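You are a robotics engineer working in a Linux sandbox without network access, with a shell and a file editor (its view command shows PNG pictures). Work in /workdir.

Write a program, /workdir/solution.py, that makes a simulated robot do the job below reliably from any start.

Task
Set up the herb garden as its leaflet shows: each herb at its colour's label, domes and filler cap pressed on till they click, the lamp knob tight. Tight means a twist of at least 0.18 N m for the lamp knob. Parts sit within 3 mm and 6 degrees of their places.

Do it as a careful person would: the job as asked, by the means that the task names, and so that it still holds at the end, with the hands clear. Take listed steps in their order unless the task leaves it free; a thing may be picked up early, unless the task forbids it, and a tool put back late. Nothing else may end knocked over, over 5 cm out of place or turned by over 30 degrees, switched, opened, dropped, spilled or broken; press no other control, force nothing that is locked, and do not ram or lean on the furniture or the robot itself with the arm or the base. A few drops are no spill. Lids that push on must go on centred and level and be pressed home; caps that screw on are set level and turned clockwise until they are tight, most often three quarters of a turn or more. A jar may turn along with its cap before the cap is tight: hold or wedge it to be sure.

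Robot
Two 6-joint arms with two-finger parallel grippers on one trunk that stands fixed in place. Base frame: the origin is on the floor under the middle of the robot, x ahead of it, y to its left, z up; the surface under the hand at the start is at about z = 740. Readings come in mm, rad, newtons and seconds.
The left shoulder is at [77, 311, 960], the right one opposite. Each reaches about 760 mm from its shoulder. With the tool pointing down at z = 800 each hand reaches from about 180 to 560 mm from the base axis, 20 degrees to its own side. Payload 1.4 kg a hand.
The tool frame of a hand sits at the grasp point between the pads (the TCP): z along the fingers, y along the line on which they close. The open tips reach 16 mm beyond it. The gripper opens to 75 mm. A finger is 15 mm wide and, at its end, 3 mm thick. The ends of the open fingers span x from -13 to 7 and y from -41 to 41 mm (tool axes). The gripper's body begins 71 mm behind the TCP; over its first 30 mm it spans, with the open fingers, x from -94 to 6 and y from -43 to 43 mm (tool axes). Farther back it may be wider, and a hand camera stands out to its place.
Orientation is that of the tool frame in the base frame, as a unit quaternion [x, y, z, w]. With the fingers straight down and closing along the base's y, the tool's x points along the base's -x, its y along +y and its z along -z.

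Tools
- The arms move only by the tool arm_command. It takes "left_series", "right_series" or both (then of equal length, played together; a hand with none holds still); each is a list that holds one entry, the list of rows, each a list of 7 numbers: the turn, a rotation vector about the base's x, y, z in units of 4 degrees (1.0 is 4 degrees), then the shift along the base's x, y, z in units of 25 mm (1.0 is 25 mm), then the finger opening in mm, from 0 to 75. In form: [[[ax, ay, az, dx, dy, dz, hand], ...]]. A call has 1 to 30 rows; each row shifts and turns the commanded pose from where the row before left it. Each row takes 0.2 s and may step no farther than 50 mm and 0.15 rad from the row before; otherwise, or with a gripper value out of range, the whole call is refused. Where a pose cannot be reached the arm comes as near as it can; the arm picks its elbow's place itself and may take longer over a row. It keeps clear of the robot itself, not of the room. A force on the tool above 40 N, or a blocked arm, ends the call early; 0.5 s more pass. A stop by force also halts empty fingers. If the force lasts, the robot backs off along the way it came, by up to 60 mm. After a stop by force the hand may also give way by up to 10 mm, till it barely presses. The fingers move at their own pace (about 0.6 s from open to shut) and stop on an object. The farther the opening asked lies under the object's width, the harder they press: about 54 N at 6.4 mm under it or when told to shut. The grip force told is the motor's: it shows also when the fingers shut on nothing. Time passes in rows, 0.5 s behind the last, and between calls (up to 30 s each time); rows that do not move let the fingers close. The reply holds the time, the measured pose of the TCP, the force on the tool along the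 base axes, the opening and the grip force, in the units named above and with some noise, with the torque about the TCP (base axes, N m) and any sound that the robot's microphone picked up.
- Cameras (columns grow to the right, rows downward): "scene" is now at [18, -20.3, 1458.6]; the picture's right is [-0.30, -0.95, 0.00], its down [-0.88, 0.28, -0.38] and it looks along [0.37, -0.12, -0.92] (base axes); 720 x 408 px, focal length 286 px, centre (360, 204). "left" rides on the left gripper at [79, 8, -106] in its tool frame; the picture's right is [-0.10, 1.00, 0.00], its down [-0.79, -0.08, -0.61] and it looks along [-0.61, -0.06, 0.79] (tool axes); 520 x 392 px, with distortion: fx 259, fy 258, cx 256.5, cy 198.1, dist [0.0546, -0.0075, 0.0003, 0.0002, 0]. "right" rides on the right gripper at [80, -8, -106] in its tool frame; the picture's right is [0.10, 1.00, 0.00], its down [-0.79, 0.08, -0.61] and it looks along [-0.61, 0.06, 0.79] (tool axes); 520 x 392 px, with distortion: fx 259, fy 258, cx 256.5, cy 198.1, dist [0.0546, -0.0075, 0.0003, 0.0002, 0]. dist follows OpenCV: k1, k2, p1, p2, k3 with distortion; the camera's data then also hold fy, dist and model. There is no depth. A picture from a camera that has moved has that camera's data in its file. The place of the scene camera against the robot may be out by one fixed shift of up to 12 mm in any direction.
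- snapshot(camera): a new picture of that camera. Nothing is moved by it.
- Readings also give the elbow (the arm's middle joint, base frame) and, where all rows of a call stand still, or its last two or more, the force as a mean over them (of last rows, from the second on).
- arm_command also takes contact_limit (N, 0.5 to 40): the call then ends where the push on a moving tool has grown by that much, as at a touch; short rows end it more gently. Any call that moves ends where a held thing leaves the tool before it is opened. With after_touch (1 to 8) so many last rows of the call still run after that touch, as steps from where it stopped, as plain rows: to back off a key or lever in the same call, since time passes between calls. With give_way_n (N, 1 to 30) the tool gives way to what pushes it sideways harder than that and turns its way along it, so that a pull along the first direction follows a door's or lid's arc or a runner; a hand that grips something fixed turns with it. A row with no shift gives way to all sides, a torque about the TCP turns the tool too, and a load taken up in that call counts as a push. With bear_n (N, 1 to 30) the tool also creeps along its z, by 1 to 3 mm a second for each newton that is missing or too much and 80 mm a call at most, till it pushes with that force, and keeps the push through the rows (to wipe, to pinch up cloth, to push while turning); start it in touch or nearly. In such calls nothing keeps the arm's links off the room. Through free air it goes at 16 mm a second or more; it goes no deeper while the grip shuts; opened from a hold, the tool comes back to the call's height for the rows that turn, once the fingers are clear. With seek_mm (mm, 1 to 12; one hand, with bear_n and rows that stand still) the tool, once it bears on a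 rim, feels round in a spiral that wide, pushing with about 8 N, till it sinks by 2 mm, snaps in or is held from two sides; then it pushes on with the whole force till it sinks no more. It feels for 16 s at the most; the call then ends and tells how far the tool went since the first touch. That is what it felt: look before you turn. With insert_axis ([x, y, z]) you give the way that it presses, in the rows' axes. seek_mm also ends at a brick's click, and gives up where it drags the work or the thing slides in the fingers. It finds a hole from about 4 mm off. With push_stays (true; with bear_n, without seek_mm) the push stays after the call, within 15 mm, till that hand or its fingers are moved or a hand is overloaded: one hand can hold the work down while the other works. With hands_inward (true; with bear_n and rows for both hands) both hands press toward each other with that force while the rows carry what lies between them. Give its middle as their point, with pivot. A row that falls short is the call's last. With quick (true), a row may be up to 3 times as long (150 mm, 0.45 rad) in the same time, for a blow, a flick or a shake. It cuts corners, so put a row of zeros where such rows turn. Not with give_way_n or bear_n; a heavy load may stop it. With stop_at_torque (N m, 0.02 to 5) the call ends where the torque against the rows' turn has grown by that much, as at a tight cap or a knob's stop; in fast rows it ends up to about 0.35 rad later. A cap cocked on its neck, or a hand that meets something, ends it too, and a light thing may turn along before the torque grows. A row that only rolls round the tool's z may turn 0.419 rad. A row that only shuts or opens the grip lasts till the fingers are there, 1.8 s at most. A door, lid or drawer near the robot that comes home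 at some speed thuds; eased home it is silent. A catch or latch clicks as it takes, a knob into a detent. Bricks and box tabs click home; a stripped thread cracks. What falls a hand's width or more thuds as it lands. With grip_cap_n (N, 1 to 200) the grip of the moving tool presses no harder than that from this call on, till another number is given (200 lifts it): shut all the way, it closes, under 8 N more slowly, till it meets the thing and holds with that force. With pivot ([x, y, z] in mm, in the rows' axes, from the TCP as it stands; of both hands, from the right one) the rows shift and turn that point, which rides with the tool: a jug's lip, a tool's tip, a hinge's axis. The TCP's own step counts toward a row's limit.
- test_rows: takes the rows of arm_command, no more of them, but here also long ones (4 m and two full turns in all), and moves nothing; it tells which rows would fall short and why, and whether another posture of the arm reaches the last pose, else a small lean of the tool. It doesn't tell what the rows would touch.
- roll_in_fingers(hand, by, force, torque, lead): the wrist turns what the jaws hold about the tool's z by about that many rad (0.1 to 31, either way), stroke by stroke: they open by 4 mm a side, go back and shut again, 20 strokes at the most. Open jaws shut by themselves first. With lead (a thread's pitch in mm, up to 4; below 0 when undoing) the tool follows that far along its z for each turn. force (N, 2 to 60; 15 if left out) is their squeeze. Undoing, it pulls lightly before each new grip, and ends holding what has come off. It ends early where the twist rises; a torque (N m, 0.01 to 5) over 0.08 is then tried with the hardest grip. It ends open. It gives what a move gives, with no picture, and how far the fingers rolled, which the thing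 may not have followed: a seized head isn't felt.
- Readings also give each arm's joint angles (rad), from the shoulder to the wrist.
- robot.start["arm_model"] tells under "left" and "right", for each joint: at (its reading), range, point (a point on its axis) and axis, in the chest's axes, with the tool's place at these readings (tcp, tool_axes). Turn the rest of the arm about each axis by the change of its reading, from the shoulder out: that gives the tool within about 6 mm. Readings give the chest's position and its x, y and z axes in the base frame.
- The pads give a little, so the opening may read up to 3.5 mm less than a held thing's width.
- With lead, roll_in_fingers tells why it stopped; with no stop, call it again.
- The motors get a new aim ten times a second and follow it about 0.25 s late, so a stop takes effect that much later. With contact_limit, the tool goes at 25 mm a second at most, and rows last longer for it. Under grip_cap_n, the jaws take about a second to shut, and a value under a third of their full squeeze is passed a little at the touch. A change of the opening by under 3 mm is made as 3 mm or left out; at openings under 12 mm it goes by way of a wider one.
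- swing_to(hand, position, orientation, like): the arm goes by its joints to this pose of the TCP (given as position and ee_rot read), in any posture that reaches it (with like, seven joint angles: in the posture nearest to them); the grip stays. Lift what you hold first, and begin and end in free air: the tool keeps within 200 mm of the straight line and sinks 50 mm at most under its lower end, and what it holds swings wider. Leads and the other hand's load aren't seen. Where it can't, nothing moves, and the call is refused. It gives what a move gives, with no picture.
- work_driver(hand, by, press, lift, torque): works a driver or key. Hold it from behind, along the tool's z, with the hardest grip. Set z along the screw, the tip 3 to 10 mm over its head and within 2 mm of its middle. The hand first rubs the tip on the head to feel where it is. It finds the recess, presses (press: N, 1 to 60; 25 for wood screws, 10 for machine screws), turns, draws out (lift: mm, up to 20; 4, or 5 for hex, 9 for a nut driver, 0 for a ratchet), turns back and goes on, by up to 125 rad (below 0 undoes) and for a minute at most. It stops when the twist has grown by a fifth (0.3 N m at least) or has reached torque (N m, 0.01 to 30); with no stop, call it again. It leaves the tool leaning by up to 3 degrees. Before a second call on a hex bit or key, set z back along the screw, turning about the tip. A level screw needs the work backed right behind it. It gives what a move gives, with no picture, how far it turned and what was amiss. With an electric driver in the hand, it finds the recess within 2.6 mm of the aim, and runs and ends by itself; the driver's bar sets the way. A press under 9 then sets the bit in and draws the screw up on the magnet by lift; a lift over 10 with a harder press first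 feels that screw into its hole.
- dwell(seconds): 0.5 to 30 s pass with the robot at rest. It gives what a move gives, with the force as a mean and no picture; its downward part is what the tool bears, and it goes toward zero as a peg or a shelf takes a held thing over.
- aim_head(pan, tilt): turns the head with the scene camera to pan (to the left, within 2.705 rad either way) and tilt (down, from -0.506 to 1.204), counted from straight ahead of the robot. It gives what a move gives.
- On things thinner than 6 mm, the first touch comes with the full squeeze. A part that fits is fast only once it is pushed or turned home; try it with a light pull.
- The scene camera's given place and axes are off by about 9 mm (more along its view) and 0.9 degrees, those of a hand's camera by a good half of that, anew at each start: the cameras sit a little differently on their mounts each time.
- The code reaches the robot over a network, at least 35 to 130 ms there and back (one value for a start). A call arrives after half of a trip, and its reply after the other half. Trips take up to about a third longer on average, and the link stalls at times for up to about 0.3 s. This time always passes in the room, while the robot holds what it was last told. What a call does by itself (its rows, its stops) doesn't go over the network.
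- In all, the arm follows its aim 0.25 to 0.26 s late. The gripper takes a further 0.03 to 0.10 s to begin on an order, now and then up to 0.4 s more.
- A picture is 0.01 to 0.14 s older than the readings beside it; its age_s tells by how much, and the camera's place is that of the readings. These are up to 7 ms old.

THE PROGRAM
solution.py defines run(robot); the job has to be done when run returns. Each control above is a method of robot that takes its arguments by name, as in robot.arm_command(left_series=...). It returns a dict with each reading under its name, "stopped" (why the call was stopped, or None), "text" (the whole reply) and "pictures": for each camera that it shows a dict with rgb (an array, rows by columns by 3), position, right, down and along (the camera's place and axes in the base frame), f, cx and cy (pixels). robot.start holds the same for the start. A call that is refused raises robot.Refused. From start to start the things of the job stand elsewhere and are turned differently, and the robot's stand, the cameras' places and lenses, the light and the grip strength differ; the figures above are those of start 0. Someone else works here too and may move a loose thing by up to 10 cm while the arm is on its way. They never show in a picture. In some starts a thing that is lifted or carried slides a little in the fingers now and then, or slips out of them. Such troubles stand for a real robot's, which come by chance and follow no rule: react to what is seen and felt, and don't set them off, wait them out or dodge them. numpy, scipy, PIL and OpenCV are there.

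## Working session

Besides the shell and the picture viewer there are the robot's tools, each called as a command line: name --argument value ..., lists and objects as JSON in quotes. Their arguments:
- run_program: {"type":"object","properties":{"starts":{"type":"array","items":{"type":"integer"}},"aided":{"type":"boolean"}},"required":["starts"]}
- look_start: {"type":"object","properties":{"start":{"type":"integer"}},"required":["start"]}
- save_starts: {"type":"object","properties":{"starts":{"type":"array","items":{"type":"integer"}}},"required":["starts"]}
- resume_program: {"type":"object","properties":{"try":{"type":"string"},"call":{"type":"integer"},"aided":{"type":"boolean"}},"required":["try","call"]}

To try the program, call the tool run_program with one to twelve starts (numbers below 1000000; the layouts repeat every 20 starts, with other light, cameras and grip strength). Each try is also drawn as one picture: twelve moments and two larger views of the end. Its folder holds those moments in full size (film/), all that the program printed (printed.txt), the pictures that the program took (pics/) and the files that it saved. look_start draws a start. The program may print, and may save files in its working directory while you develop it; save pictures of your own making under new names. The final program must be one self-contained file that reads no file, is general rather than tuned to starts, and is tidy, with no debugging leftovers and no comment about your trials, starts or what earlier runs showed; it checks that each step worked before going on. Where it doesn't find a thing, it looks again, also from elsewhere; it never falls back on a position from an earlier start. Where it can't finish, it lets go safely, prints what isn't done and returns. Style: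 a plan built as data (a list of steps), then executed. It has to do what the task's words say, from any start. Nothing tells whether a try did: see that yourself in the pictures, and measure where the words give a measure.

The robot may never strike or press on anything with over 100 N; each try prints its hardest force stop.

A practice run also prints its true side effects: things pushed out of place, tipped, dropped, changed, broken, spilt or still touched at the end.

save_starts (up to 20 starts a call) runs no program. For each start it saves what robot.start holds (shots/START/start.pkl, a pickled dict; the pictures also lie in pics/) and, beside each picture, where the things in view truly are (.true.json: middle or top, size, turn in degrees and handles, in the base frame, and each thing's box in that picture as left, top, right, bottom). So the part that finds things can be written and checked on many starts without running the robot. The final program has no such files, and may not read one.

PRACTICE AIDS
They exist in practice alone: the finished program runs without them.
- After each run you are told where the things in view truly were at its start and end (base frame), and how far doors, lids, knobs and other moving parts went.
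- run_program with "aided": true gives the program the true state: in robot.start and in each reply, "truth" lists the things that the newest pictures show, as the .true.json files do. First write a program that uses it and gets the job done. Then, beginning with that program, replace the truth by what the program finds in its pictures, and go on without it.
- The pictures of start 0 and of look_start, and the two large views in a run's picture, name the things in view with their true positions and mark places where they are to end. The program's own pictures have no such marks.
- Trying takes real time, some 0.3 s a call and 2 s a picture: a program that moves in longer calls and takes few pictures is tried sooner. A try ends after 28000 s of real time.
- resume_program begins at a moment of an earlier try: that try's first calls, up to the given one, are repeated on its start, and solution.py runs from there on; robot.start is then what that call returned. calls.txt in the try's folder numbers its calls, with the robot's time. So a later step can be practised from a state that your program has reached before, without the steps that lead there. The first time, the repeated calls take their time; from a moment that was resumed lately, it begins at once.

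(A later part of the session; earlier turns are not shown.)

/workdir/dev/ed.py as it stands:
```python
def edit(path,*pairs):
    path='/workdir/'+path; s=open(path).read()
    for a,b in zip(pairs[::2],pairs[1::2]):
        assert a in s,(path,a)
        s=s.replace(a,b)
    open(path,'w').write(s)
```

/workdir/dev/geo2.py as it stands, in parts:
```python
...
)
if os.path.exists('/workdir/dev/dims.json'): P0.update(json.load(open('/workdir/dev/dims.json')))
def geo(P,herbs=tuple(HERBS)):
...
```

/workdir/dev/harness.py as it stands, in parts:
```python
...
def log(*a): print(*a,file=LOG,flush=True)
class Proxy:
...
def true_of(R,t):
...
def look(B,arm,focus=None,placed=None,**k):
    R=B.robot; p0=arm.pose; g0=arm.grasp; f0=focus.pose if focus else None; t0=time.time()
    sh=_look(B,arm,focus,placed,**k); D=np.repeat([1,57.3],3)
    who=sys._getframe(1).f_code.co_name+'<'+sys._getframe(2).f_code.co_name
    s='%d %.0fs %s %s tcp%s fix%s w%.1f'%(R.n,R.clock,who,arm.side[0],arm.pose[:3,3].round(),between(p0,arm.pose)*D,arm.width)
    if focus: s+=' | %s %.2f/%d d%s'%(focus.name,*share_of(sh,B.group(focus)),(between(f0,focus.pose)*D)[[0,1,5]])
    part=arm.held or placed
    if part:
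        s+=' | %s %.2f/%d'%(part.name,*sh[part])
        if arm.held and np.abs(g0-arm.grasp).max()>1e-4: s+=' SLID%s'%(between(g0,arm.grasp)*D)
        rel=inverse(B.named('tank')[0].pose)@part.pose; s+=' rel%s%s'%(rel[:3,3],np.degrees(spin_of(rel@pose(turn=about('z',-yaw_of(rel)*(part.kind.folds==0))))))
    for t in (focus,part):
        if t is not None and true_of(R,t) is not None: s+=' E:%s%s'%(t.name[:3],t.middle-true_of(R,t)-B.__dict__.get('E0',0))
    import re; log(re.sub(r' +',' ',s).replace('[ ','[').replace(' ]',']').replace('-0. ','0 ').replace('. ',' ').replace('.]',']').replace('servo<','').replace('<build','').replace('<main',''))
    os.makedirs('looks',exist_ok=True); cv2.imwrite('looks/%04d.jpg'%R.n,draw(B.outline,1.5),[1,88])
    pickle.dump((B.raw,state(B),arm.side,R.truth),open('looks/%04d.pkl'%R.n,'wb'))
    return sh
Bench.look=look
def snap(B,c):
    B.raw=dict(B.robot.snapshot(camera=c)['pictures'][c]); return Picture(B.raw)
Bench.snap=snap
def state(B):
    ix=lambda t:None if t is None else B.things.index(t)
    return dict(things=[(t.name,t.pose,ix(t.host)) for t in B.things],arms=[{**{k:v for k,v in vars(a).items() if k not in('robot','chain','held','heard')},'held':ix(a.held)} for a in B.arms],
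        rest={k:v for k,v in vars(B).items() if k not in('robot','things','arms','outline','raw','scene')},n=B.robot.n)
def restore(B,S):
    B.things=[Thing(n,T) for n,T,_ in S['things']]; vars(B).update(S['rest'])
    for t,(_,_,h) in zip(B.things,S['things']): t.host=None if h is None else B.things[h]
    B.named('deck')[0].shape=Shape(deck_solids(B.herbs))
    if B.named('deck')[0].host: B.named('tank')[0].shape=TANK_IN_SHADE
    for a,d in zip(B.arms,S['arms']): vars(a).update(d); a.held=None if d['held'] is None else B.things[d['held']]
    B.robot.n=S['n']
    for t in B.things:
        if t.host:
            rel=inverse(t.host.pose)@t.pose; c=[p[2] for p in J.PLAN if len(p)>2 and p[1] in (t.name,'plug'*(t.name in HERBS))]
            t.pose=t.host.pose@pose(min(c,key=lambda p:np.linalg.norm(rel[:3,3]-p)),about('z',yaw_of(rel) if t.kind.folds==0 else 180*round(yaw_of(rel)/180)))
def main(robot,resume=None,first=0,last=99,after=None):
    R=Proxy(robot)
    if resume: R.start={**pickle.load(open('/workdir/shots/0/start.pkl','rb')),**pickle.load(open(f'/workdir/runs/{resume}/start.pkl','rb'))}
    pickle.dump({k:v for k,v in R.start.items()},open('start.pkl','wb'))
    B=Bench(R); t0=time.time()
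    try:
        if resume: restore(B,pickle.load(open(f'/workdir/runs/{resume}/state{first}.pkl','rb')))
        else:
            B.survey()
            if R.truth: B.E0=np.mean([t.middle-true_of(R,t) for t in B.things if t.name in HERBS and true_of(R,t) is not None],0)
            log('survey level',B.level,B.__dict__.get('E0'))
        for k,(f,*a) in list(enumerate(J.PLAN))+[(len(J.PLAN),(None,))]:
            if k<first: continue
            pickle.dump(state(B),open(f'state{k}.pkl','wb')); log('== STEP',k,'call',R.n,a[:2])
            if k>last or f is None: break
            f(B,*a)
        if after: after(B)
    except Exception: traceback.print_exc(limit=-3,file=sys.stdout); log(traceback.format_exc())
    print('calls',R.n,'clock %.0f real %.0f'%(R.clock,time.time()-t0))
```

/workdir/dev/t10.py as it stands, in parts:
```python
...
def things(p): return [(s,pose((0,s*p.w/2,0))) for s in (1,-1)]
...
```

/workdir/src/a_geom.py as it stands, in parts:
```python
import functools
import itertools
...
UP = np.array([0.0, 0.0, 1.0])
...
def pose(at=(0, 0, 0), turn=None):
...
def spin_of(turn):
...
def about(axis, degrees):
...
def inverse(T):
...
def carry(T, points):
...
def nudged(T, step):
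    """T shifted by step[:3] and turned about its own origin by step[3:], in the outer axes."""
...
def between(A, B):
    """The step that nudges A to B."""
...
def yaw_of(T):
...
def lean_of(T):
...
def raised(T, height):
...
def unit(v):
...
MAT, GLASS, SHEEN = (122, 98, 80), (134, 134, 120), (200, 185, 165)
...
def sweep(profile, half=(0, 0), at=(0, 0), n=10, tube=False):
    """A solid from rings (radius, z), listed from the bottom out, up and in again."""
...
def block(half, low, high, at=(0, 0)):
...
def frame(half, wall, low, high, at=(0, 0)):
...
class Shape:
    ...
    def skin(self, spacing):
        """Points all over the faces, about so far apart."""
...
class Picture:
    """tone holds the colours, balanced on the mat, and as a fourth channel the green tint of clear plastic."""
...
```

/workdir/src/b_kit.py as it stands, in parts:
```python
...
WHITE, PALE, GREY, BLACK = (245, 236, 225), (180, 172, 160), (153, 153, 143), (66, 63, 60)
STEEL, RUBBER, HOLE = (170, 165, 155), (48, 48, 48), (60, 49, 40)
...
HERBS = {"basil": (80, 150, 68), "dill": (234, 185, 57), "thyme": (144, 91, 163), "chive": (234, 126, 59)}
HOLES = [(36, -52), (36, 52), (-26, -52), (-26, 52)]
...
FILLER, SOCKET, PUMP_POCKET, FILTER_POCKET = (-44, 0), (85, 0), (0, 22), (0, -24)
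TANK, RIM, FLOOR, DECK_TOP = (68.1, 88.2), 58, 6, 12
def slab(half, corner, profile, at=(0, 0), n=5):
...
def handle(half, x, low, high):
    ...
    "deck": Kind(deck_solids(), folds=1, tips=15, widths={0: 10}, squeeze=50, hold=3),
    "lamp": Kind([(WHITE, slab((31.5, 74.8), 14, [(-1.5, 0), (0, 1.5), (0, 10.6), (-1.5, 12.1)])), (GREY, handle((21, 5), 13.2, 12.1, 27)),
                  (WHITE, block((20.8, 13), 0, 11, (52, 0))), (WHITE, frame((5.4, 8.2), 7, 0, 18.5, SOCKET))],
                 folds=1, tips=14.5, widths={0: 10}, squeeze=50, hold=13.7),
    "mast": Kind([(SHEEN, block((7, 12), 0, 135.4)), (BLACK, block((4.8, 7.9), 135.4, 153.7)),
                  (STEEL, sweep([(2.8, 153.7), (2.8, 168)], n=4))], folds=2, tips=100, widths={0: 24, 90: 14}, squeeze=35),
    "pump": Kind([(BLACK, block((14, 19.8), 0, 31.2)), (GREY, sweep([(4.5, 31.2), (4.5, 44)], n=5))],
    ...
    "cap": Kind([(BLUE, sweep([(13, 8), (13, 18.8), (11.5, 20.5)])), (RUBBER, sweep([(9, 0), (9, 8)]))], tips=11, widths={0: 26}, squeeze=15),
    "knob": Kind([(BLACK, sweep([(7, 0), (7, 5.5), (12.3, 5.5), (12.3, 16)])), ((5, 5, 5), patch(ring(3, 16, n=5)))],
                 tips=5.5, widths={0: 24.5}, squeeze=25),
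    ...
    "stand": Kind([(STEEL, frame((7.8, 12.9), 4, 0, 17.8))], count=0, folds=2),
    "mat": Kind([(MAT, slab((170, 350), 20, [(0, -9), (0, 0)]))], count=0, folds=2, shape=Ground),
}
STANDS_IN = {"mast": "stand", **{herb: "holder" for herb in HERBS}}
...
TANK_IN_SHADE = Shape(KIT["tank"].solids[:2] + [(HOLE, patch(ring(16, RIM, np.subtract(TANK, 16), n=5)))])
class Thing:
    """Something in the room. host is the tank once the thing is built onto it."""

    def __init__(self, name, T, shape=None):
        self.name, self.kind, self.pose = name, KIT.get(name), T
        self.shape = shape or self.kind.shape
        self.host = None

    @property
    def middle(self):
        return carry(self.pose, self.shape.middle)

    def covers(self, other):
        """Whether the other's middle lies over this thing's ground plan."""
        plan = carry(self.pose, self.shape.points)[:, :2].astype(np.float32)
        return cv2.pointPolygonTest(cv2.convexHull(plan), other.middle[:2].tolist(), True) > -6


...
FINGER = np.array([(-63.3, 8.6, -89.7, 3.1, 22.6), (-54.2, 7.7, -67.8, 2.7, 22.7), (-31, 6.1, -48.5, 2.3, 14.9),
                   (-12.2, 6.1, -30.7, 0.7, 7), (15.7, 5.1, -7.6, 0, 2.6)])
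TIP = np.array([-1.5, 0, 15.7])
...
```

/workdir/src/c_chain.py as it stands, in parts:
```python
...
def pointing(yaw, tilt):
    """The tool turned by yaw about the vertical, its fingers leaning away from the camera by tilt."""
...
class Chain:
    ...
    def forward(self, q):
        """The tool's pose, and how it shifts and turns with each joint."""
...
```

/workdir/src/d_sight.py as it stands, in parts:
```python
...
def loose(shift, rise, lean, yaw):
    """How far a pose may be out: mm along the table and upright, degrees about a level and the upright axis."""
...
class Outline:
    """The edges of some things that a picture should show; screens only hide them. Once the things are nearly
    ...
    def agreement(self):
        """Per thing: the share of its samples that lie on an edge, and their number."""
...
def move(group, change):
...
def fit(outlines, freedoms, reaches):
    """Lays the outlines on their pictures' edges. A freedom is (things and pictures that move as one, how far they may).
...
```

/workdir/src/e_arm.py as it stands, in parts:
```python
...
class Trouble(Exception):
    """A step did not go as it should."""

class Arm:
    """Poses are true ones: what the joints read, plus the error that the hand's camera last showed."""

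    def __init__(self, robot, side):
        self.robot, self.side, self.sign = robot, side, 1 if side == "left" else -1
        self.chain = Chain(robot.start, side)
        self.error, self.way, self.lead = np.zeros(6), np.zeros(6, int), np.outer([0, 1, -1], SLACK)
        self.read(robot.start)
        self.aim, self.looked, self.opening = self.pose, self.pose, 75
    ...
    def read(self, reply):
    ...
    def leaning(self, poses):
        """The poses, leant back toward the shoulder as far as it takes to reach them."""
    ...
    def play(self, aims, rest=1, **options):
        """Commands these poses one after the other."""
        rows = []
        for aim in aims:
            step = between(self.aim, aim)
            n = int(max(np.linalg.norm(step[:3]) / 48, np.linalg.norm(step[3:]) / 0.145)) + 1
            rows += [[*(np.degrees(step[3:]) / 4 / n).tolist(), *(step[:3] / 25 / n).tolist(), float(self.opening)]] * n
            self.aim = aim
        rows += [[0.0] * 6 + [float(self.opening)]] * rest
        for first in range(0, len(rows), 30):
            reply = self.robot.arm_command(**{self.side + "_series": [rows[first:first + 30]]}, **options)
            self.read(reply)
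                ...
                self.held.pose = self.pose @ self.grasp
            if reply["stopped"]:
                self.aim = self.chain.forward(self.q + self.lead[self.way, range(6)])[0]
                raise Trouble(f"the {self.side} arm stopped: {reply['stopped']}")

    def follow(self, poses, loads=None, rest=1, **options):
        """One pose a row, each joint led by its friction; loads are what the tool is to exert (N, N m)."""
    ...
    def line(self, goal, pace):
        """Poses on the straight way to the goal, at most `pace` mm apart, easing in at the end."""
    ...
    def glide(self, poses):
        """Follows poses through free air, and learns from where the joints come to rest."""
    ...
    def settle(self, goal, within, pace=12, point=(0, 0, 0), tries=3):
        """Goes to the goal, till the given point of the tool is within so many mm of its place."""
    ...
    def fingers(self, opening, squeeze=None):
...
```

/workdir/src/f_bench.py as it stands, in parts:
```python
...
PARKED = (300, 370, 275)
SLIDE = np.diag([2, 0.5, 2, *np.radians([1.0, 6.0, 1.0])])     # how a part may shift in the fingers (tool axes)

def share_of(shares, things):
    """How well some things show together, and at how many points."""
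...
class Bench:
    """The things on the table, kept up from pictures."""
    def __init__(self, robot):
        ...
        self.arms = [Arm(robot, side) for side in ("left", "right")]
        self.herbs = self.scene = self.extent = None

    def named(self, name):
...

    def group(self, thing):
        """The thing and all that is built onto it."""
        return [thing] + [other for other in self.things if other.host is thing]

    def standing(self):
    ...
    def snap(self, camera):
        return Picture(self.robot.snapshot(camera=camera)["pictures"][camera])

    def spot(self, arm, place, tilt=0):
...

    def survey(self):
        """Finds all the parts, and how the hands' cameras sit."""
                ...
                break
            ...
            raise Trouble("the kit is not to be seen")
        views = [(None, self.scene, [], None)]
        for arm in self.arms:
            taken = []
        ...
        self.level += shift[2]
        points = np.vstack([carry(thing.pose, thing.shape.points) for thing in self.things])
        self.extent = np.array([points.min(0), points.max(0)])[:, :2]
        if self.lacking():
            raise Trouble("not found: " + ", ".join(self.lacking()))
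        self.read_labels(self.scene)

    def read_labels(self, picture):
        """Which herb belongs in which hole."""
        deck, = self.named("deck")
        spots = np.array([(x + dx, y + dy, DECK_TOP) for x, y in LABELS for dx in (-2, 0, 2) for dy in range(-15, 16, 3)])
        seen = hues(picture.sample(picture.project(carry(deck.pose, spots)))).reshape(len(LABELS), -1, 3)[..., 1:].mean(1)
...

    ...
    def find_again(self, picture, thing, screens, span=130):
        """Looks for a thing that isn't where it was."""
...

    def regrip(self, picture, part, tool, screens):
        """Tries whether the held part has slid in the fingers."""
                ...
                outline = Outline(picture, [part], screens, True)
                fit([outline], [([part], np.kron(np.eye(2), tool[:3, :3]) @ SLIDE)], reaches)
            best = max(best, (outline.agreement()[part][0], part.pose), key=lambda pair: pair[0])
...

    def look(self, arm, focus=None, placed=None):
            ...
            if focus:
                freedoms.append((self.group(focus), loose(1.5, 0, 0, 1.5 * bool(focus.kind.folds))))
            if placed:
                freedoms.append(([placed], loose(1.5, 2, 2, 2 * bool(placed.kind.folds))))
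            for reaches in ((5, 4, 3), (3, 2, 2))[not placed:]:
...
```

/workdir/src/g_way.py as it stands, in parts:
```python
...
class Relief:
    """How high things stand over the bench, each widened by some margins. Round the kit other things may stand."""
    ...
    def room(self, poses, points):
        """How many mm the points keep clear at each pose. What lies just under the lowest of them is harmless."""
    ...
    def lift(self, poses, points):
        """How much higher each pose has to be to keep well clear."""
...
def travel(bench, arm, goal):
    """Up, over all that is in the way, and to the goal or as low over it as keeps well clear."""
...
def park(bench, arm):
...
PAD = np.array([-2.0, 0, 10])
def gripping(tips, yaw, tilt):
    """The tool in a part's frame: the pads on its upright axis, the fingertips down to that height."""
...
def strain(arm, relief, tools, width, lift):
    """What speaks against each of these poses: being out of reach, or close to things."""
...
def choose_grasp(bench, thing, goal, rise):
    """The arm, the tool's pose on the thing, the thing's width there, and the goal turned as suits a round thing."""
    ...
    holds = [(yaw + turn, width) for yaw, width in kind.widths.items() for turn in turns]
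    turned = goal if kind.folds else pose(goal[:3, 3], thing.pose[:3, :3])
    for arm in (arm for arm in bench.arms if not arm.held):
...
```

View /workdir/pics/m.png

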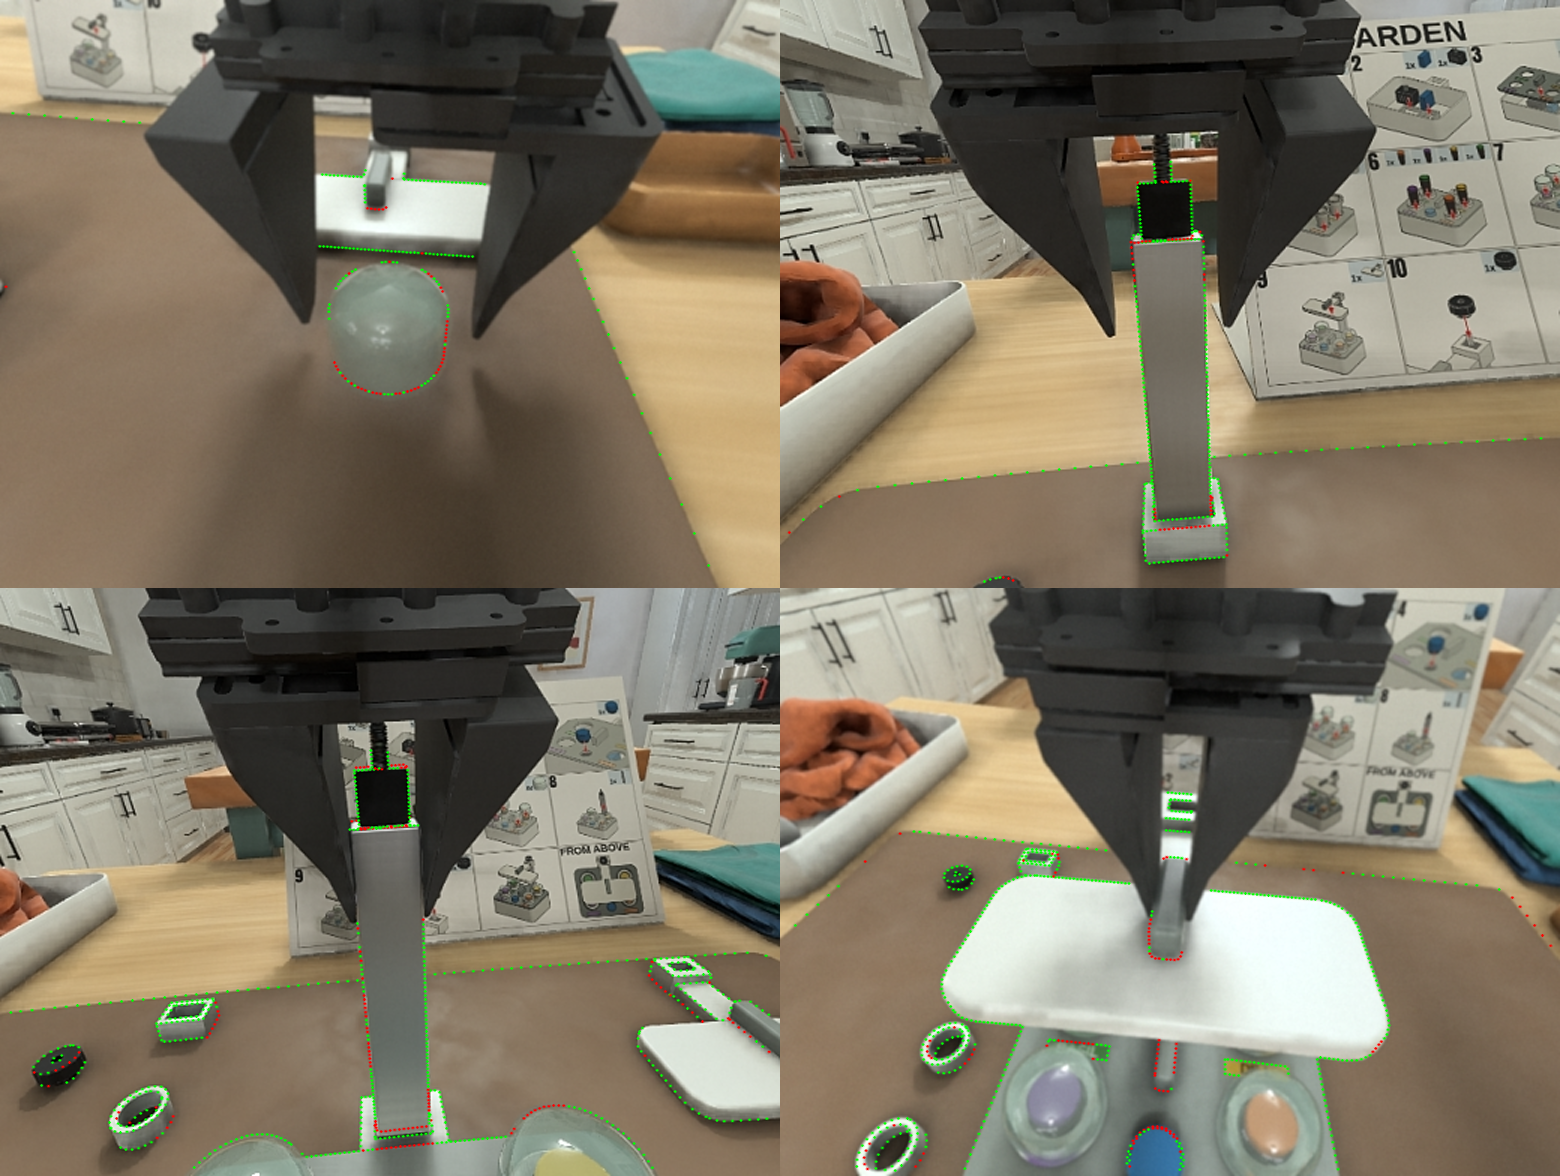

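```bash
cd /workdir; python - <<'E'
import sys; sys.path[:0]=['dev']
from ed import edit
edit('src/b_kit.py',
'''slab((31.5, 74.8), 14, [(-1.5, 0), (0, 1.5), (0, 10.6), (-1.5, 12.1)])), (GREY, handle((21, 5), 13.2, 12.1, 27)),
                  (WHITE, block((20.8, 13), 0, 11, (52, 0))), (WHITE, frame((5.4, 8.2), 7, 0, 18.5, SOCKET))],''',
'''slab((32, 75), 14, [(-1.5, 0), (0, 1.5), (0, 10.1), (-1.5, 11.6)])), (GREY, handle((20.6, 5.8), 13.3, 11.6, 26.8)),
                  (WHITE, block((20.4, 13), 0, 10.7, (52.4, 0))), (WHITE, frame((5.5, 8.2), 6.8, 0, 18.3, SOCKET))],''',
'widths={0: 10}, squeeze=50, hold=13.7','widths={0: 11.6}, squeeze=50, hold=13.7',
'''(SHEEN, block((7, 12), 0, 135.4)), (BLACK, block((4.8, 7.9), 135.4, 153.7)),
                  (STEEL, sweep([(2.8, 153.7), (2.8, 168)], n=4))]''','''(SHEEN, slab((6.9, 11.9), 1.2, [(0, 0), (0, 135.5)], n=1)), (BLACK, block((5.4, 8.2), 135.5, 153.7)),
                  (STEEL, sweep([(2.7, 153.7), (2.7, 168)], n=4))]''',
'[(7, 0), (7, 5.5), (12.3, 5.5), (12.3, 16)]','[(7.7, 0), (7.7, 5), (12.2, 5), (12.2, 16)]',
'slab((170, 350), 20,','slab((169.5, 349.5), 19.5,',
'''    """Something in the room. host is the tank once the thing is built onto it."""''','''    """Something in the room. host is what it has been built onto."""''')
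edit('src/e_arm.py','''            if reply["stopped"]:
                self.aim = self.chain.forward(self.q + self.lead[self.way, range(6)])[0]
                raise Trouble(f"the {self.side} arm stopped: {reply['stopped']}")
''','''            if reply["stopped"]:
                self.aim = self.chain.forward(self.q + self.lead[self.way, range(6)])[0]
                raise Stopped(f"the {self.side} arm stopped: {reply['stopped']}")
''','''class Arm:''','''class Stopped(Trouble):
    """The robot ended a move early."""


class Arm:''')
edit('src/f_bench.py',
'SLIDE = np.diag([2, 0.5, 2, *np.radians([1.0, 6.0, 1.0])])     # how a part may shift in the fingers (tool axes)',
'SLIDE = np.diag([1, 0.4, 3, *np.radians([1.0, 6.0, 1.0])])     # how a part may shift between fingers that close along y',
'np.kron(np.eye(2), tool[:3, :3]) @ SLIDE','np.kron(np.eye(2), about("z", yaw_of(tool))) @ SLIDE',
'''    def group(self, thing):
        """The thing and all that is built onto it."""
        return [thing] + [other for other in self.things if other.host is thing]
''','''    def one(self, name):
        return self.named(name)[0]

    def group(self, thing):
        """The thing and all that is built onto it."""
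        return [thing] + [member for other in self.things if other.host is thing for member in self.group(other)]
''',
'''        return Picture(self.robot.snapshot(camera=camera)["pictures"][camera])
''','''        reply = self.robot.snapshot(camera=camera)
        for arm in self.arms:
            arm.heard += reply["text"]
        return Picture(reply["pictures"][camera])
''',
'''        views = [(None, self.scene, [], None)]
''','''        self.measure_extent()
        self.add_mat(self.scene)
        views = [(None, self.scene, [], None)]
''',
'''        points = np.vstack([carry(thing.pose, thing.shape.points) for thing in self.things])
        self.extent = np.array([points.min(0), points.max(0)])[:, :2]
''','''        self.measure_extent()
''',
'''    def survey(self):''','''    def measure_extent(self):
        points = np.vstack([carry(thing.pose, thing.shape.points) for thing in self.things if thing.kind.count])
        self.extent = np.array([points.min(0), points.max(0)])[:, :2]

    def add_mat(self, picture):
        """Takes the rim of the mat, on whose middle the kit lies, as a landmark if it shows."""
        mat, rated = Thing("mat", np.eye(4)), []
        for offset in itertools.product((-12, 0, 12), repeat=2):
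            mat.pose = pose((*self.extent.mean(0) + offset, self.level))
            for reaches in ((6, 5), (4, 3), (2, 2)):
                outline = Outline(picture, [mat], self.things, True)
                fit([outline], [([mat], loose(5, 0, 0, 2))], reaches)
            rated.append((np.prod(outline.agreement()[mat]), mat.pose))
        merit, mat.pose = max(rated, key=lambda pair: pair[0])
        if merit > 40:
            self.things.append(mat)

    def survey(self):''',
'''        deck, = self.named("deck")
        spots''','''        deck = self.one("deck")
        spots''',
'''                freedoms.append((self.group(focus), loose(1.5, 0, 0, 1.5 * bool(focus.kind.folds))))
''','''                play = 0.5 * bool(focus.host)
                freedoms.append((self.group(focus), loose(1.5, play, play, 1.5 * bool(focus.kind.folds))))
''',
'loose(1.5, 2, 2, 2 * bool(placed.kind.folds))','loose(0.5, 3, 2, 2 * bool(placed.kind.folds))',
'''        self.herbs = self.scene = self.extent = None
''','''        self.herbs = self.scene = self.extent = self.home = self.site = None
''',
'''        self.read_labels(self.scene)
''','''        self.read_labels(self.scene)
        self.home = self.one("tank").pose
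        self.site = pose(self.one("deck").pose[:3, 3] + (4, 0, 0), self.home[:3, :3])
''',
'''    def regrip(self''','''    def take_stock(self):
        """Looks from the head for loose things that are no longer where they were."""
        picture = self.snap("scene")
        picture.pose = self.scene.pose
        shares = Outline(picture, self.things, placed=True).agreement()
        for thing in self.things:
            if thing.kind.count and not thing.host and share_of(shares, self.group(thing))[0] < 0.55:
                self.find_again(picture, thing, [], 800)

    def regrip(self''')
edit('src/g_way.py','pose(goal[:3, 3], thing.pose[:3, :3])','goal @ pose(turn=about("z", yaw_of(thing.pose) - yaw_of(goal)))')
E
cat > src/h_skills.py <<'E'
from g_way import *

# ---------------------------------------------------------------- handling parts

DRAG = 3.0                                                # N that it takes to slide the empty tank
PECKS = np.array([(0, 0), (1, 0), (-1, 0), (0, 1), (0, -1), (2, 0), (-2, 0), (1, 1), (-1, -1), (1, -1), (-1, 1)]) * (1.7, 1.2)
TIGHT = 0.3                                               # N m, well over what is asked: the reading is rough


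def lying(T, level):
    """The pose, flat on the table."""
    return pose((*T[:2, 3], level), about("z", yaw_of(T)))


def downward(forces):
    return np.outer(forces, [0, 0, -1, 0, 0, 0])


def apart(A, B):
    """How far two poses differ, in mm at a hand's breadth from their origins."""
    return np.linalg.norm(between(A, B) * np.repeat([1, 100], 3))


def only(bench, arm):
    """Gets the other hand out of the way."""
    for other in bench.arms:
        if other is not arm and not other.held:
            park(bench, other)


def servo(bench, arm, goal, focus, within, point=TIP, looks=3):
    """Moves and looks by turns till that point of the tool is at its place; goal() follows what is seen."""
    for _ in range(looks):
        was = focus.pose
        arm.settle(goal(), within, point=point, tries=2)
        bench.look(arm, focus)
        if apart(was, focus.pose) > 10:
            raise Trouble(f"the {focus.name} has moved")
        miss = carry(arm.pose, point) - carry(goal(), point)
        if np.hypot(*miss[:2]) < within + 0.3 and abs(miss[2]) < 1 + within:
            break


def take(bench, thing, goal, rise, lift=24):
    """Picks a thing up in a way that suits its goal. Gives the arm, and the goal turned as suits the arm."""
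    kind = thing.kind
    for _ in range(4):
        arm, tool, width, turned = choose_grasp(bench, thing, goal, rise)
        only(bench, arm)
        arm.opening, planned = width + 16, thing.pose
        over = kind.height - kind.tips + 10
        back = over * UP if over < 45 else about("z", yaw_of(tool)) @ (-45, 0, 10)
        travel(bench, arm, thing.pose @ pose(back) @ tool)
        if bench.look(arm, thing)[thing][0] < 0.35:
            raise Trouble(f"the {thing.name} is gone")
        if apart(planned, thing.pose) > 15:
            continue
        arm.settle(thing.pose @ pose(back) @ tool, 2.5, tries=2)
        servo(bench, arm, lambda: thing.pose @ tool, thing, 1.2)
        arm.fingers(0, kind.squeeze)
        if abs(arm.width - width) > 4.5:
            raise Trouble(f"the fingers missed the {thing.name}")
        closing = unit(arm.pose[:3, 1] * (1, 1, 0))
        thing.pose = pose(closing * (closing @ (carry(arm.pose, PAD) - carry(thing.pose, (kind.hold, 0, 0))))) @ thing.pose
        bench.look(arm, thing)
        arm.held, arm.grasp = thing, inverse(arm.pose) @ thing.pose
        arm.glide(arm.line(raised(arm.pose, lift), 6))
        return arm, turned
    raise Trouble(f"the {thing.name} keeps moving")


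def let_go(arm, rise):
    """Opens the fingers a little and draws them up."""
    arm.held = None
    arm.fingers(min(arm.width + 11, 75))
    arm.glide(arm.leaning(arm.line(raised(arm.pose, rise), 8)))


def put_down(bench, arm, place, depth=0):
    """Sets the held part on the mat, or into a stand of that depth."""
    part = arm.held
    travel(bench, arm, raised(place, depth + 12) @ inverse(arm.grasp))
    for height in (depth + 4, depth + 4, -1.5):
        bench.look(arm)
        arm.follow(arm.line(raised(place, height) @ inverse(arm.grasp), 4))
    part.pose = lying(part.pose, bench.level)
    let_go(arm, min(part.kind.height - part.kind.tips + 8, 30))
    bench.look(arm, part)


def insert(bench, arm, host, seat, depth, within, push):
    """Brings the held part into its seat on the host, which it enters from so many mm above."""
    part = arm.held

    def goal(height, aside=(0, 0)):
        return pose(about("z", yaw_of(arm.pose)) @ (*aside, height)) @ host.pose @ seat @ inverse(arm.grasp)

    def height():
        return part.pose[2, 3] - (host.pose @ seat)[2, 3]

    for _ in range(3):
        was = host.pose
        travel(bench, arm, goal(depth + 12))
        if share_of(bench.look(arm, host), bench.group(host))[0] < 0.3:
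            raise Trouble(f"the {host.name} is gone")
        if apart(was, host.pose) < 15:
            break
    for aside in PECKS:
        servo(bench, arm, lambda: goal(depth + 3, aside), host, within, arm.grasp[:3, 3])
        arm.follow(arm.line(goal(max(depth - 6, -1), aside), 3))
        bench.look(arm, host)
        if height() < depth - 3:
            break
        arm.glide(arm.line(goal(depth + 3, aside), 4))
    else:
        raise Trouble(f"the {part.name} does not go in")
    for load in (load for load in (0, 3, 6, 9, 13, 18, 24) if load <= push):
        if height() < 1.2:
            break
        way = arm.line(goal(-1.5), 5)
        arm.follow(way + way[-1:], downward([0] * len(way) + [load]))
        bench.look(arm, host)
    arm.follow([raised(arm.pose, -0.5)] * 2)


def press(bench, arm, part, force):
    """Presses on a part with the shut fingertips, harder and harder, till it clicks or the force is reached."""
    turn = arm.pose[:3, :3]
    tip = min((np.array([x, 0, TIP[2]]) for x in FINGER[-1, 1:3]), key=lambda corner: (turn @ corner)[2])

    def goal(height):
        return pose(carry(part.pose, (part.kind.height + height) * UP) - turn @ tip, turn)

    arm.settle(goal(10), 3, tries=1)
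    arm.fingers(0, 10)
    servo(bench, arm, lambda: goal(6), part.host, 1.2)
    arm.follow(arm.line(goal(-1), 3), rest=0)
    load = 4
    with contextlib.suppress(Stopped):
        while load < force and "snap" not in arm.heard:
            load += 4
            arm.follow([goal(-2)] * 2, downward([load - 2, load]))
            print("   pressed", load, arm.force, between(goal(0), arm.pose)[:3], "snap" in arm.heard)
        arm.follow([goal(-2)] * 3, downward(load * np.array([0.6, 0.3, 0])), rest=0)
    arm.follow(arm.leaning([goal(5), goal(15), goal(25)]))


def draw_tank(bench, goal):
    """Draws the empty tank over the mat by its front wall."""
    tank = bench.one("tank")
    arm, _ = take(bench, tank, goal, 30, lift=2)
    tool = inverse(arm.grasp)
    for _ in range(8):
        step = between(tank.pose, goal)
        if np.hypot(*step[:2]) < 4:
            break
        way = arm.line(raised(nudged(goal, -step * [1, 1, 0, 0, 0, 1] * max(0, 1 - 70 / np.hypot(*step[:2]))), 2) @ tool, 10)
        arm.follow(way, [np.r_[DRAG * unit(step[:2]), 0, 0, 0, 0]] * len(way))
        bench.look(arm)
    arm.follow(arm.line(lying(tank.pose, bench.level) @ inverse(arm.grasp), 4))
    tank.pose = lying(tank.pose, bench.level)
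    let_go(arm, 30)
    bench.look(arm, tank)
    park(bench, arm)


def push_tank(bench, goal):
    """Pushes the tank away over the mat, with the open fingertips low on its front wall."""
    tank, turn = bench.one("tank"), pointing(0, 50)
    tool = pose((-TANK[0], 0, 34) - turn @ (FINGER[-1, 2], 0, TIP[2]), turn)
    arm = min(bench.arms, key=lambda arm: abs(tank.pose[1, 3] - arm.chain.points[0, 1]))
    only(bench, arm)
    arm.opening, load = 75, DRAG
    travel(bench, arm, tank.pose @ pose((-30, 0, 0)) @ tool)
    bench.look(arm, tank)
    servo(bench, arm, lambda: tank.pose @ pose((-6, 0, 0)) @ tool, tank, 1.5)
    for _ in range(16):
        step = between(tank.pose, goal) * [1, 1, 0, 0, 0, 1]
        left = step[:3] @ tank.pose[:3, 0]
        if left < 1.5:
            break
        aim = nudged(tank.pose, step * min(0.6 + 2 / left, 35 / left, 1))
        way = arm.line(aim @ tool, 5)
        arm.follow(way, [np.r_[load * tank.pose[:3, 0], 0, 0, 0]] * len(way))
        short = (aim @ tool - arm.pose)[:3, 3] @ tank.pose[:3, 0]
        load = np.clip(load + 0.25 * short, 0, 15)
        move(bench.group(tank), aim @ pose((-short, 0, 0)) @ inverse(tank.pose))
        bench.look(arm, tank)
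        print("   pushed", left, short, load, between(tank.pose, goal) * np.repeat([1, 57.3], 3))
    arm.follow(arm.line(tank.pose @ pose((-35, 0, 0)) @ tool, 6))
    bench.look(arm, tank)
    park(bench, arm)


def screw(bench, knob):
    """Turns the knob clockwise, stroke by stroke, till two strokes in a row end at the torque."""
    lamp, yaws, tilt = knob.host, np.arange(120, -121, -6), 30

    def hold(yaw):
        axis = knob.pose @ pose(turn=about("z", -yaw_of(knob.pose)))
        return axis @ gripping(knob.kind.tips, yaw, tilt)

    arm, yaws = max(((arm, yaws[arm.reaches([hold(yaw) for yaw in yaws], 16)]) for arm in bench.arms), key=lambda pair: len(pair[1]))
    if len(yaws) < 6:
        raise Trouble("the knob is out of reach")
    only(bench, arm)
    arm.opening, stops = 42, 0
    travel(bench, arm, raised(hold(yaws[0]), 25))
    bench.look(arm, lamp)
    for stroke in range(60):
        servo(bench, arm, lambda: hold(yaws[0]), lamp, 2, PAD, 2)
        arm.fingers(0, knob.kind.squeeze)
        if abs(arm.width - knob.kind.widths[0]) > 4.5:
            raise Trouble("the fingers missed the knob")
        try:
            arm.follow([hold(yaw) for yaw in yaws[1:]], downward(np.linspace(1.5, 0, len(yaws) - 1)), stop_at_torque=TIGHT)
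            stops = 0
        except Stopped as stop:
            print(stop)
            stops += 1
        print("   stroke", stroke, yaws[0], round(yaw_of(arm.pose)), arm.force, 100 * arm.torque, arm.width, "knob", (inverse(lamp.pose) @ knob.pose)[:3, 3], "lamp", np.degrees(spin_of(lamp.pose)))
        arm.fingers(42)
        if stops or stroke % 3 == 2:
            bench.look(arm, lamp, knob)
        if stops == 2:
            return arm.glide(arm.leaning(arm.line(raised(arm.pose, 35), 8)))
        arm.glide([hold(yaw) for yaw in np.linspace(yaw_of(arm.pose), yaws[0], len(yaws) * 2 // 3)])
    raise Trouble("the knob does not get tight")


def free_place(bench, arm):
    """The nearest place where the held part can be left, and how deep it goes in there."""
    part, relief = arm.held, Relief(bench, [arm.held])
    stands = [stand for stand in bench.named(STANDS_IN.get(part.name))
              if not any(other.kind.count and other.covers(stand) for other in bench.standing())]
    low, high = bench.extent
    places = [stand.pose[:2, 3] for stand in stands] or list(np.mgrid[low[0] + 20:high[0]:12, low[1] + 20:high[1] - 10:12].reshape(2, -1).T)
    places.sort(key=lambda place: np.linalg.norm(place - part.pose[:2, 3]))
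    for place in places:
        T = pose((*place, bench.level), about("z", 180 * round(yaw_of(part.pose) / 180) if stands and part.kind.folds else yaw_of(part.pose)))
        clear = stands or relief.lift([T], part.shape.skin(8))[0] < relief.MARGINS[-1] + 1
        if clear and strain(arm, relief, [T @ inverse(arm.grasp)], arm.width + 11, 30)[0] < np.inf:
            return T, stands[0].kind.height if stands else 0
    raise Trouble(f"there is no room for the {part.name}")


def clear_hands(bench):
    """Puts down what is held, and parks the hands."""
    for arm in bench.arms:
        if arm.held and arm.width > min(arm.held.kind.widths.values()) / 2 and arm.held.name != "tank":
            put_down(bench, arm, *free_place(bench, arm))
        if arm.opening == 0:
            let_go(arm, 15)
        park(bench, arm)
E
cat > src/i_job.py <<'E'
from h_skills import *

# ---------------------------------------------------------------- the job


@dataclasses.dataclass
class Joint:
    """How a part goes onto its host. It enters `depth` mm above its seat, aimed to `within` mm, and may be pushed in
    with `push` N while it is held. rest is where it settles under its own weight, if that differs from the seat."""
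    part: str
    seat: np.ndarray
    depth: float
    within: float
    push: float = 6
    clicks: bool = False
    host: str = "tank"
    rest: np.ndarray = None


def make_room(bench):
    """Changes the tank's and the deck's places, so that both hands reach all of the tank."""
    tank, deck, behind = bench.one("tank"), bench.one("deck"), pose((178, 0, 0))
    holder, _ = take(bench, deck, raised(bench.site @ behind, tank.kind.height), 0)
    travel(bench, holder, pose((0, holder.sign * 215, 0)) @ holder.pose)
    if apart(tank.pose, bench.site) > 15:
        draw_tank(bench, bench.site)
    put_down(bench, holder, tank.pose @ behind)


def seated(bench, arm, part, host, rest):
    """Whether a part that has just been let go is seen to rest in its place."""
    share, count = bench.look(arm, host, part)[part]
    miss = inverse(host.pose @ rest) @ part.pose
    print(" placed", part.name, round(share, 2), count, miss[:3, 3], round(lean_of(miss), 1))
    return count < 20 or part.shape.clear or (share > 0.25 and np.linalg.norm(miss[:3, 3]) < 3.5 and lean_of(miss) < 6)


def build(bench, joint):
    host = bench.one(joint.host)
    goal = host.pose @ joint.seat
    name = bench.herbs[HOLES.index(tuple(joint.seat[:2, 3]))] if joint.part == "plug" else joint.part
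    part = min((thing for thing in bench.named(name) if not thing.host), key=lambda thing: np.linalg.norm(between(thing.pose, goal)[:2]))
    half_turn = part.kind.folds == 2 and abs(yaw_of(inverse(goal) @ part.pose)) > 90
    arm, turned = take(bench, part, goal @ pose(turn=about("z", 180 * half_turn)), joint.depth + 15)
    seat = joint.seat @ pose(turn=(inverse(goal) @ turned)[:3, :3])
    rest = seat if joint.rest is None else joint.rest
    if name == "deck":
        host.shape = TANK_IN_SHADE
    arm.heard = ""
    insert(bench, arm, host, seat, joint.depth, joint.within, joint.push)
    let_go(arm, min(part.kind.height - part.kind.tips + 8, 30))
    if not seated(bench, arm, part, host, rest):
        raise Trouble(f"the {name} is not in its place")
    if name == "deck":
        move(bench.group(host), lying(part.pose, bench.level) @ inverse(host.pose))
    part.host, part.pose = host, host.pose @ rest
    for force in (24, 36) if joint.clicks else ():
        if "snap" not in arm.heard:
            press(bench, arm, part, force)
    if joint.clicks and "snap" not in arm.heard:
        part.host = None
        raise Trouble(f"the {name} does not click")


PLAN = [
    ("find the parts", Bench.survey),
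    ("draw the tank within reach", make_room),
    ("filter into the tank", build, Joint("filter", pose((*FILTER_POCKET, FLOOR)), 11.7, 0.6, push=24)),
    ("pump into the tank", build, Joint("pump", pose((*PUMP_POCKET, FLOOR)), 10, 0.6, push=13)),
    ("deck onto the tank", build, Joint("deck", pose((0, 0, 51)), 7, 0.6)),
    ("filler cap pressed on", build, Joint("cap", pose((*FILLER, 55)), 8, 0.5, push=0, clicks=True)),
    *[("basket into the deck", build, Joint("basket", pose((*hole, 25)), 38, 1.5)) for hole in HOLES],
    *[("herb at its label", build, Joint("plug", pose((*hole, 28.7)), 44, 1.2, push=3)) for hole in HOLES],
    *[("dome pressed on", build, Joint("dome", pose((*hole, 65.8)), 7, 0.6, push=0, clicks=True)) for hole in HOLES],
    ("mast into its socket", build, Joint("mast", pose((*SOCKET, 12)), 44, 0.5, push=24)),
    ("lamp onto the mast", build, Joint("lamp", pose((0, 0, 147.6)), 18, 0.5, rest=pose((-1.3, 0, 143.2), about("y", -3.3)))),
    ("knob onto its screw", build, Joint("knob", pose((85.8, 0, 24.4), about("y", 2.3)), 8, 0.5, push=3, host="lamp")),
    ("knob tight", lambda bench: screw(bench, bench.one("knob"))),
    ("garden back to the tank's place", lambda bench: push_tank(bench, bench.home)),
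]


def attempt(bench, words, action, *arguments):
    """Does one step. After a trouble it frees the hands, looks round and begins the step again."""
    for count in range(5):
        try:
            if count and bench.home is not None:
                clear_hands(bench)
                bench.take_stock()
            action(bench, *arguments)
            return True
        except (Trouble, bench.robot.Refused) as trouble:
            print(f"{words}: {trouble}")
    return False


def run(robot):
    bench = Bench(robot)
    undone = list(itertools.dropwhile(lambda step: attempt(bench, *step), PLAN))
    attempt(bench, "hands clear", clear_hands)
    print("not done: " + "; ".join(step[0] for step in undone) if undone else "the herb garden is set up")
E
python - <<'E'
import sys; sys.path[:0]=['/workdir/dev']
from ed import edit
edit('src/a_geom.py','import functools','import contextlib\nimport dataclasses\nimport functools')
edit('dev/harness.py','''def snap(B,c):
    B.raw=dict(B.robot.snapshot(camera=c)['pictures'][c]); return Picture(B.raw)
Bench.snap=snap
''','''_snap=Bench.snap
def snap(B,c):
    p=_snap(B,c); B.raw=dict(B.robot.last['pictures'][c])
    if sys._getframe(1).f_code.co_name!='_look' and sys._getframe(1).f_code.co_name!='look':
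        os.makedirs('looks',exist_ok=True); pickle.dump((B.raw,state(B),c,B.robot.truth),open('looks/s%04d.pkl'%B.robot.n,'wb'))
    return p
Bench.snap=snap
_print=print
def both(*a,**k): log('P',*a); (_print(*a,**k) if not str(a[0]).startswith(' ') else None)
import h_skills,f_bench
J.print=h_skills.print=f_bench.print=both
''',
"rest={k:v for k,v in vars(B).items() if k not in('robot','things','arms','outline','raw','scene')},n=B.robot.n)","rest={k:v for k,v in vars(B).items() if k not in('robot','things','arms','outline','raw','scene')},n=B.robot.n,scene=getattr(B.scene,'pose',None))",
'''    for t in B.things:
        if t.host:
            rel=inverse(t.host.pose)@t.pose; c=[p[2] for p in J.PLAN if len(p)>2 and p[1] in (t.name,'plug'*(t.name in HERBS))]
            t.pose=t.host.pose@pose(min(c,key=lambda p:np.linalg.norm(rel[:3,3]-p)),about('z',yaw_of(rel) if t.kind.folds==0 else 180*round(yaw_of(rel)/180)))
''','''    B.scene=type('S',(),dict(pose=S.get('scene')))
    if not B.named('mat'): B.things.append(Thing('mat',pose((492.7,-41,B.level))))
''')
s=open('/workdir/dev/harness.py').read()
s=s[:s.index('def main(')]+'''def main(robot,resume=None,first=0,last=99,after=None,before=None,file=None):
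    R=Proxy(robot)
    if resume: R.start=pickle.load(open(f'/workdir/runs/{resume}/start.pkl','rb'))
    pickle.dump({k:v for k,v in R.start.items()},open('start.pkl','wb'))
    B=Bench(R); t0=time.time()
    try:
        if resume: restore(B,pickle.load(open(f'/workdir/runs/{resume}/state{file or first}.pkl','rb')))
        if before: before(B)
        for k,step in list(enumerate(J.PLAN))+[(len(J.PLAN),None)]:
            if k<first: continue
            if k==1 and R.truth: B.E0=np.mean([t.middle-true_of(R,t) for t in B.things if t.name in HERBS and true_of(R,t) is not None],0); log('survey level',B.level,B.E0,[t.pose[:3,3] for t in B.named('mat')])
            pickle.dump(state(B),open(f'state{k}.pkl','wb')); log('== STEP',k,'call',R.n,step and step[0])
            if k>last or step is None: break
            if not J.attempt(B,*step): print('GAVE UP at',k,step[0]); J.attempt(B,'clear',J.clear_hands); break
        if after: after(B)
    except Exception: traceback.print_exc(limit=-3,file=sys.stdout); log(traceback.format_exc())
    print('calls',R.n,'clock %.0f real %.0f'%(R.clock,time.time()-t0))
'''
s=s.replace("[{**{k:v","[{**{k:v").replace(".replace('<build','')",".replace('<attempt','').replace('<build','')")
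open('/workdir/dev/harness.py','w').write(s)
E
cat > solution.py <<'E'
import sys; sys.path[:0]=['/workdir/src','/workdir/dev']
import harness
from harness import *
def before(B):
    B.one('lamp').pose=B.one('tank').pose@J.PLAN[19][2].rest
def run(robot):
    harness.main(robot,resume='018_start0',first=20,file=19,before=before)
E
cd dev; sed -i 's/^TRUE\[.knob.\]=\[(582,195)\]$/TRUE["knob"]=[(582,195)]; TRUE["mat"]=[(492,-40)]/' t19.py; OMP_NUM_THREADS=1 python t19.py 0 3 10 11 12
```

```text
1889
[] [] [] [] [] [] [] 0 level 746.8 [ 2.   -1.03] [0.53 0.21] [1.65 0.4 ] ('dill', 'basil', 'chive', 'thyme') [0, 0, 0, 175, 179, -180, -1, 0] 18s
['mast'] ['mast'] ['mast'] [] [] [] [] [] [] 3 level 748.2 [ 2.67 -1.95] [1.47 0.66] [3.83 1.16] ('dill', 'basil', 'chive', 'thyme') [0, 0, 0, 0, 179, 0, 0, -1] 33s
[] [] [] [] [] [] [] 10 level 749.7 [ 1.24 -3.53] [0.73 0.56] [1.6  1.61] ('dill', 'basil', 'chive', 'thyme') [0, 0, 0, 180, 178, -179, 0, 0] 17s
[] [] [] [] [] [] [] 11 level 747.4 [ 2.3  -4.05] [0.94 0.44] [2.9  0.98] ('dill', 'basil', 'chive', 'thyme') [0, 0, 0, -3, -2, -180, -1, 0] 16s
[] [] [] [] [] [] [] 12 level 748.6 [2.24 0.84] [1.02 0.5 ] [2.81 1.09] ('dill', 'basil', 'chive', 'thyme') [0, 0, 0, 178, 179, -179, -180, 0] 15s
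```

resume_program --try "018_start0" --call 776 --aided true

```text
start 0: the program ran to its end; ended at 1402 s after 173 calls; force stops 0; side effects: none; picture: runs/020_start0/film.png
truly, at the start (base frame, mm): water pump middle [510.0, 265.0, 771.0], turned -90.0 degrees; pump filter middle [510.0, 191.0, 766.0], turned -90.0 degrees; grow deck middle [393.0, -40.0, 763.0], turned -90.0 degrees; grow basket middle [434.0, 265.0, 773.0], turned -90.0 degrees; basil plug middle [357.0, 118.0, 777.0], turned -90.0 degrees; grow basket middle [434.0, 191.0, 773.0], turned -90.0 degrees; dill plug middle [417.0, 118.0, 777.0], turned -90.0 degrees; grow basket middle [362.0, 265.0, 773.0], turned -90.0 degrees; thyme plug middle [477.0, 118.0, 777.0], turned -90.0 degrees; grow basket middle [362.0, 191.0, 773.0], turned -90.0 degrees; chive plug middle [537.0, 118.0, 777.0], turned -90.0 degrees; lamp mast middle [617.0, 125.0, 833.0], turned -90.0 degrees; grow lamp middle [570.0, -280.0, 762.0], turned -90.0 degrees; filler cap middle [582.0, 265.0, 759.0], turned -90.0 degrees; grow dome middle [360.0, -215.0, 767.0], turned -90.0 degrees; grow dome middle [360.0, -297.0, 767.0], turned -90.0 degrees
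truly, at the end (base frame, mm): grow deck middle [384.0, -137.0, 814.0], turned -25.0 degrees; grow basket middle [326.0, -139.0, 798.0], turned -133.0 degrees; basil plug middle [351.0, -83.0, 806.0], turned -72.0 degrees; grow basket middle [421.0, -182.0, 798.0], turned -45.0 degrees; dill plug middle [446.0, -127.0, 806.0], turned -40.0 degrees; grow basket middle [351.0, -83.0, 798.0], turned -69.0 degrees; thyme plug middle [327.0, -139.0, 806.0], turned -134.0 degrees; grow basket middle [446.0, -126.0, 798.0], turned -51.0 degrees; chive plug middle [420.0, -182.0, 806.0], turned 31.0 degrees; lamp mast middle [418.0, -61.0, 845.0], turned -25.0 degrees; grow lamp middle [396.0, -109.0, 910.0], turned -25.0 degrees; filler cap middle [365.0, -177.0, 814.0], turned -37.0 degrees; grow dome middle [446.0, -126.0, 833.0], turned -32.0 degrees; grow dome middle [351.0, -83.0, 833.0], turned -43.0 degrees; grow dome middle [421.0, -182.0, 833.0], turned -15.0 degrees; grow dome middle [326.0, -139.0, 833.0], turned -105.0 degrees
the right arm stopped: stopped in row 3 (right hand): the torque grew by the amount asked; the commanded pose is now the measured one
the right arm stopped: stopped in row 3 (right hand): the torque grew by the amount asked; the commanded pose is now the measured one
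calls 949 clock 1402 real 1132
```

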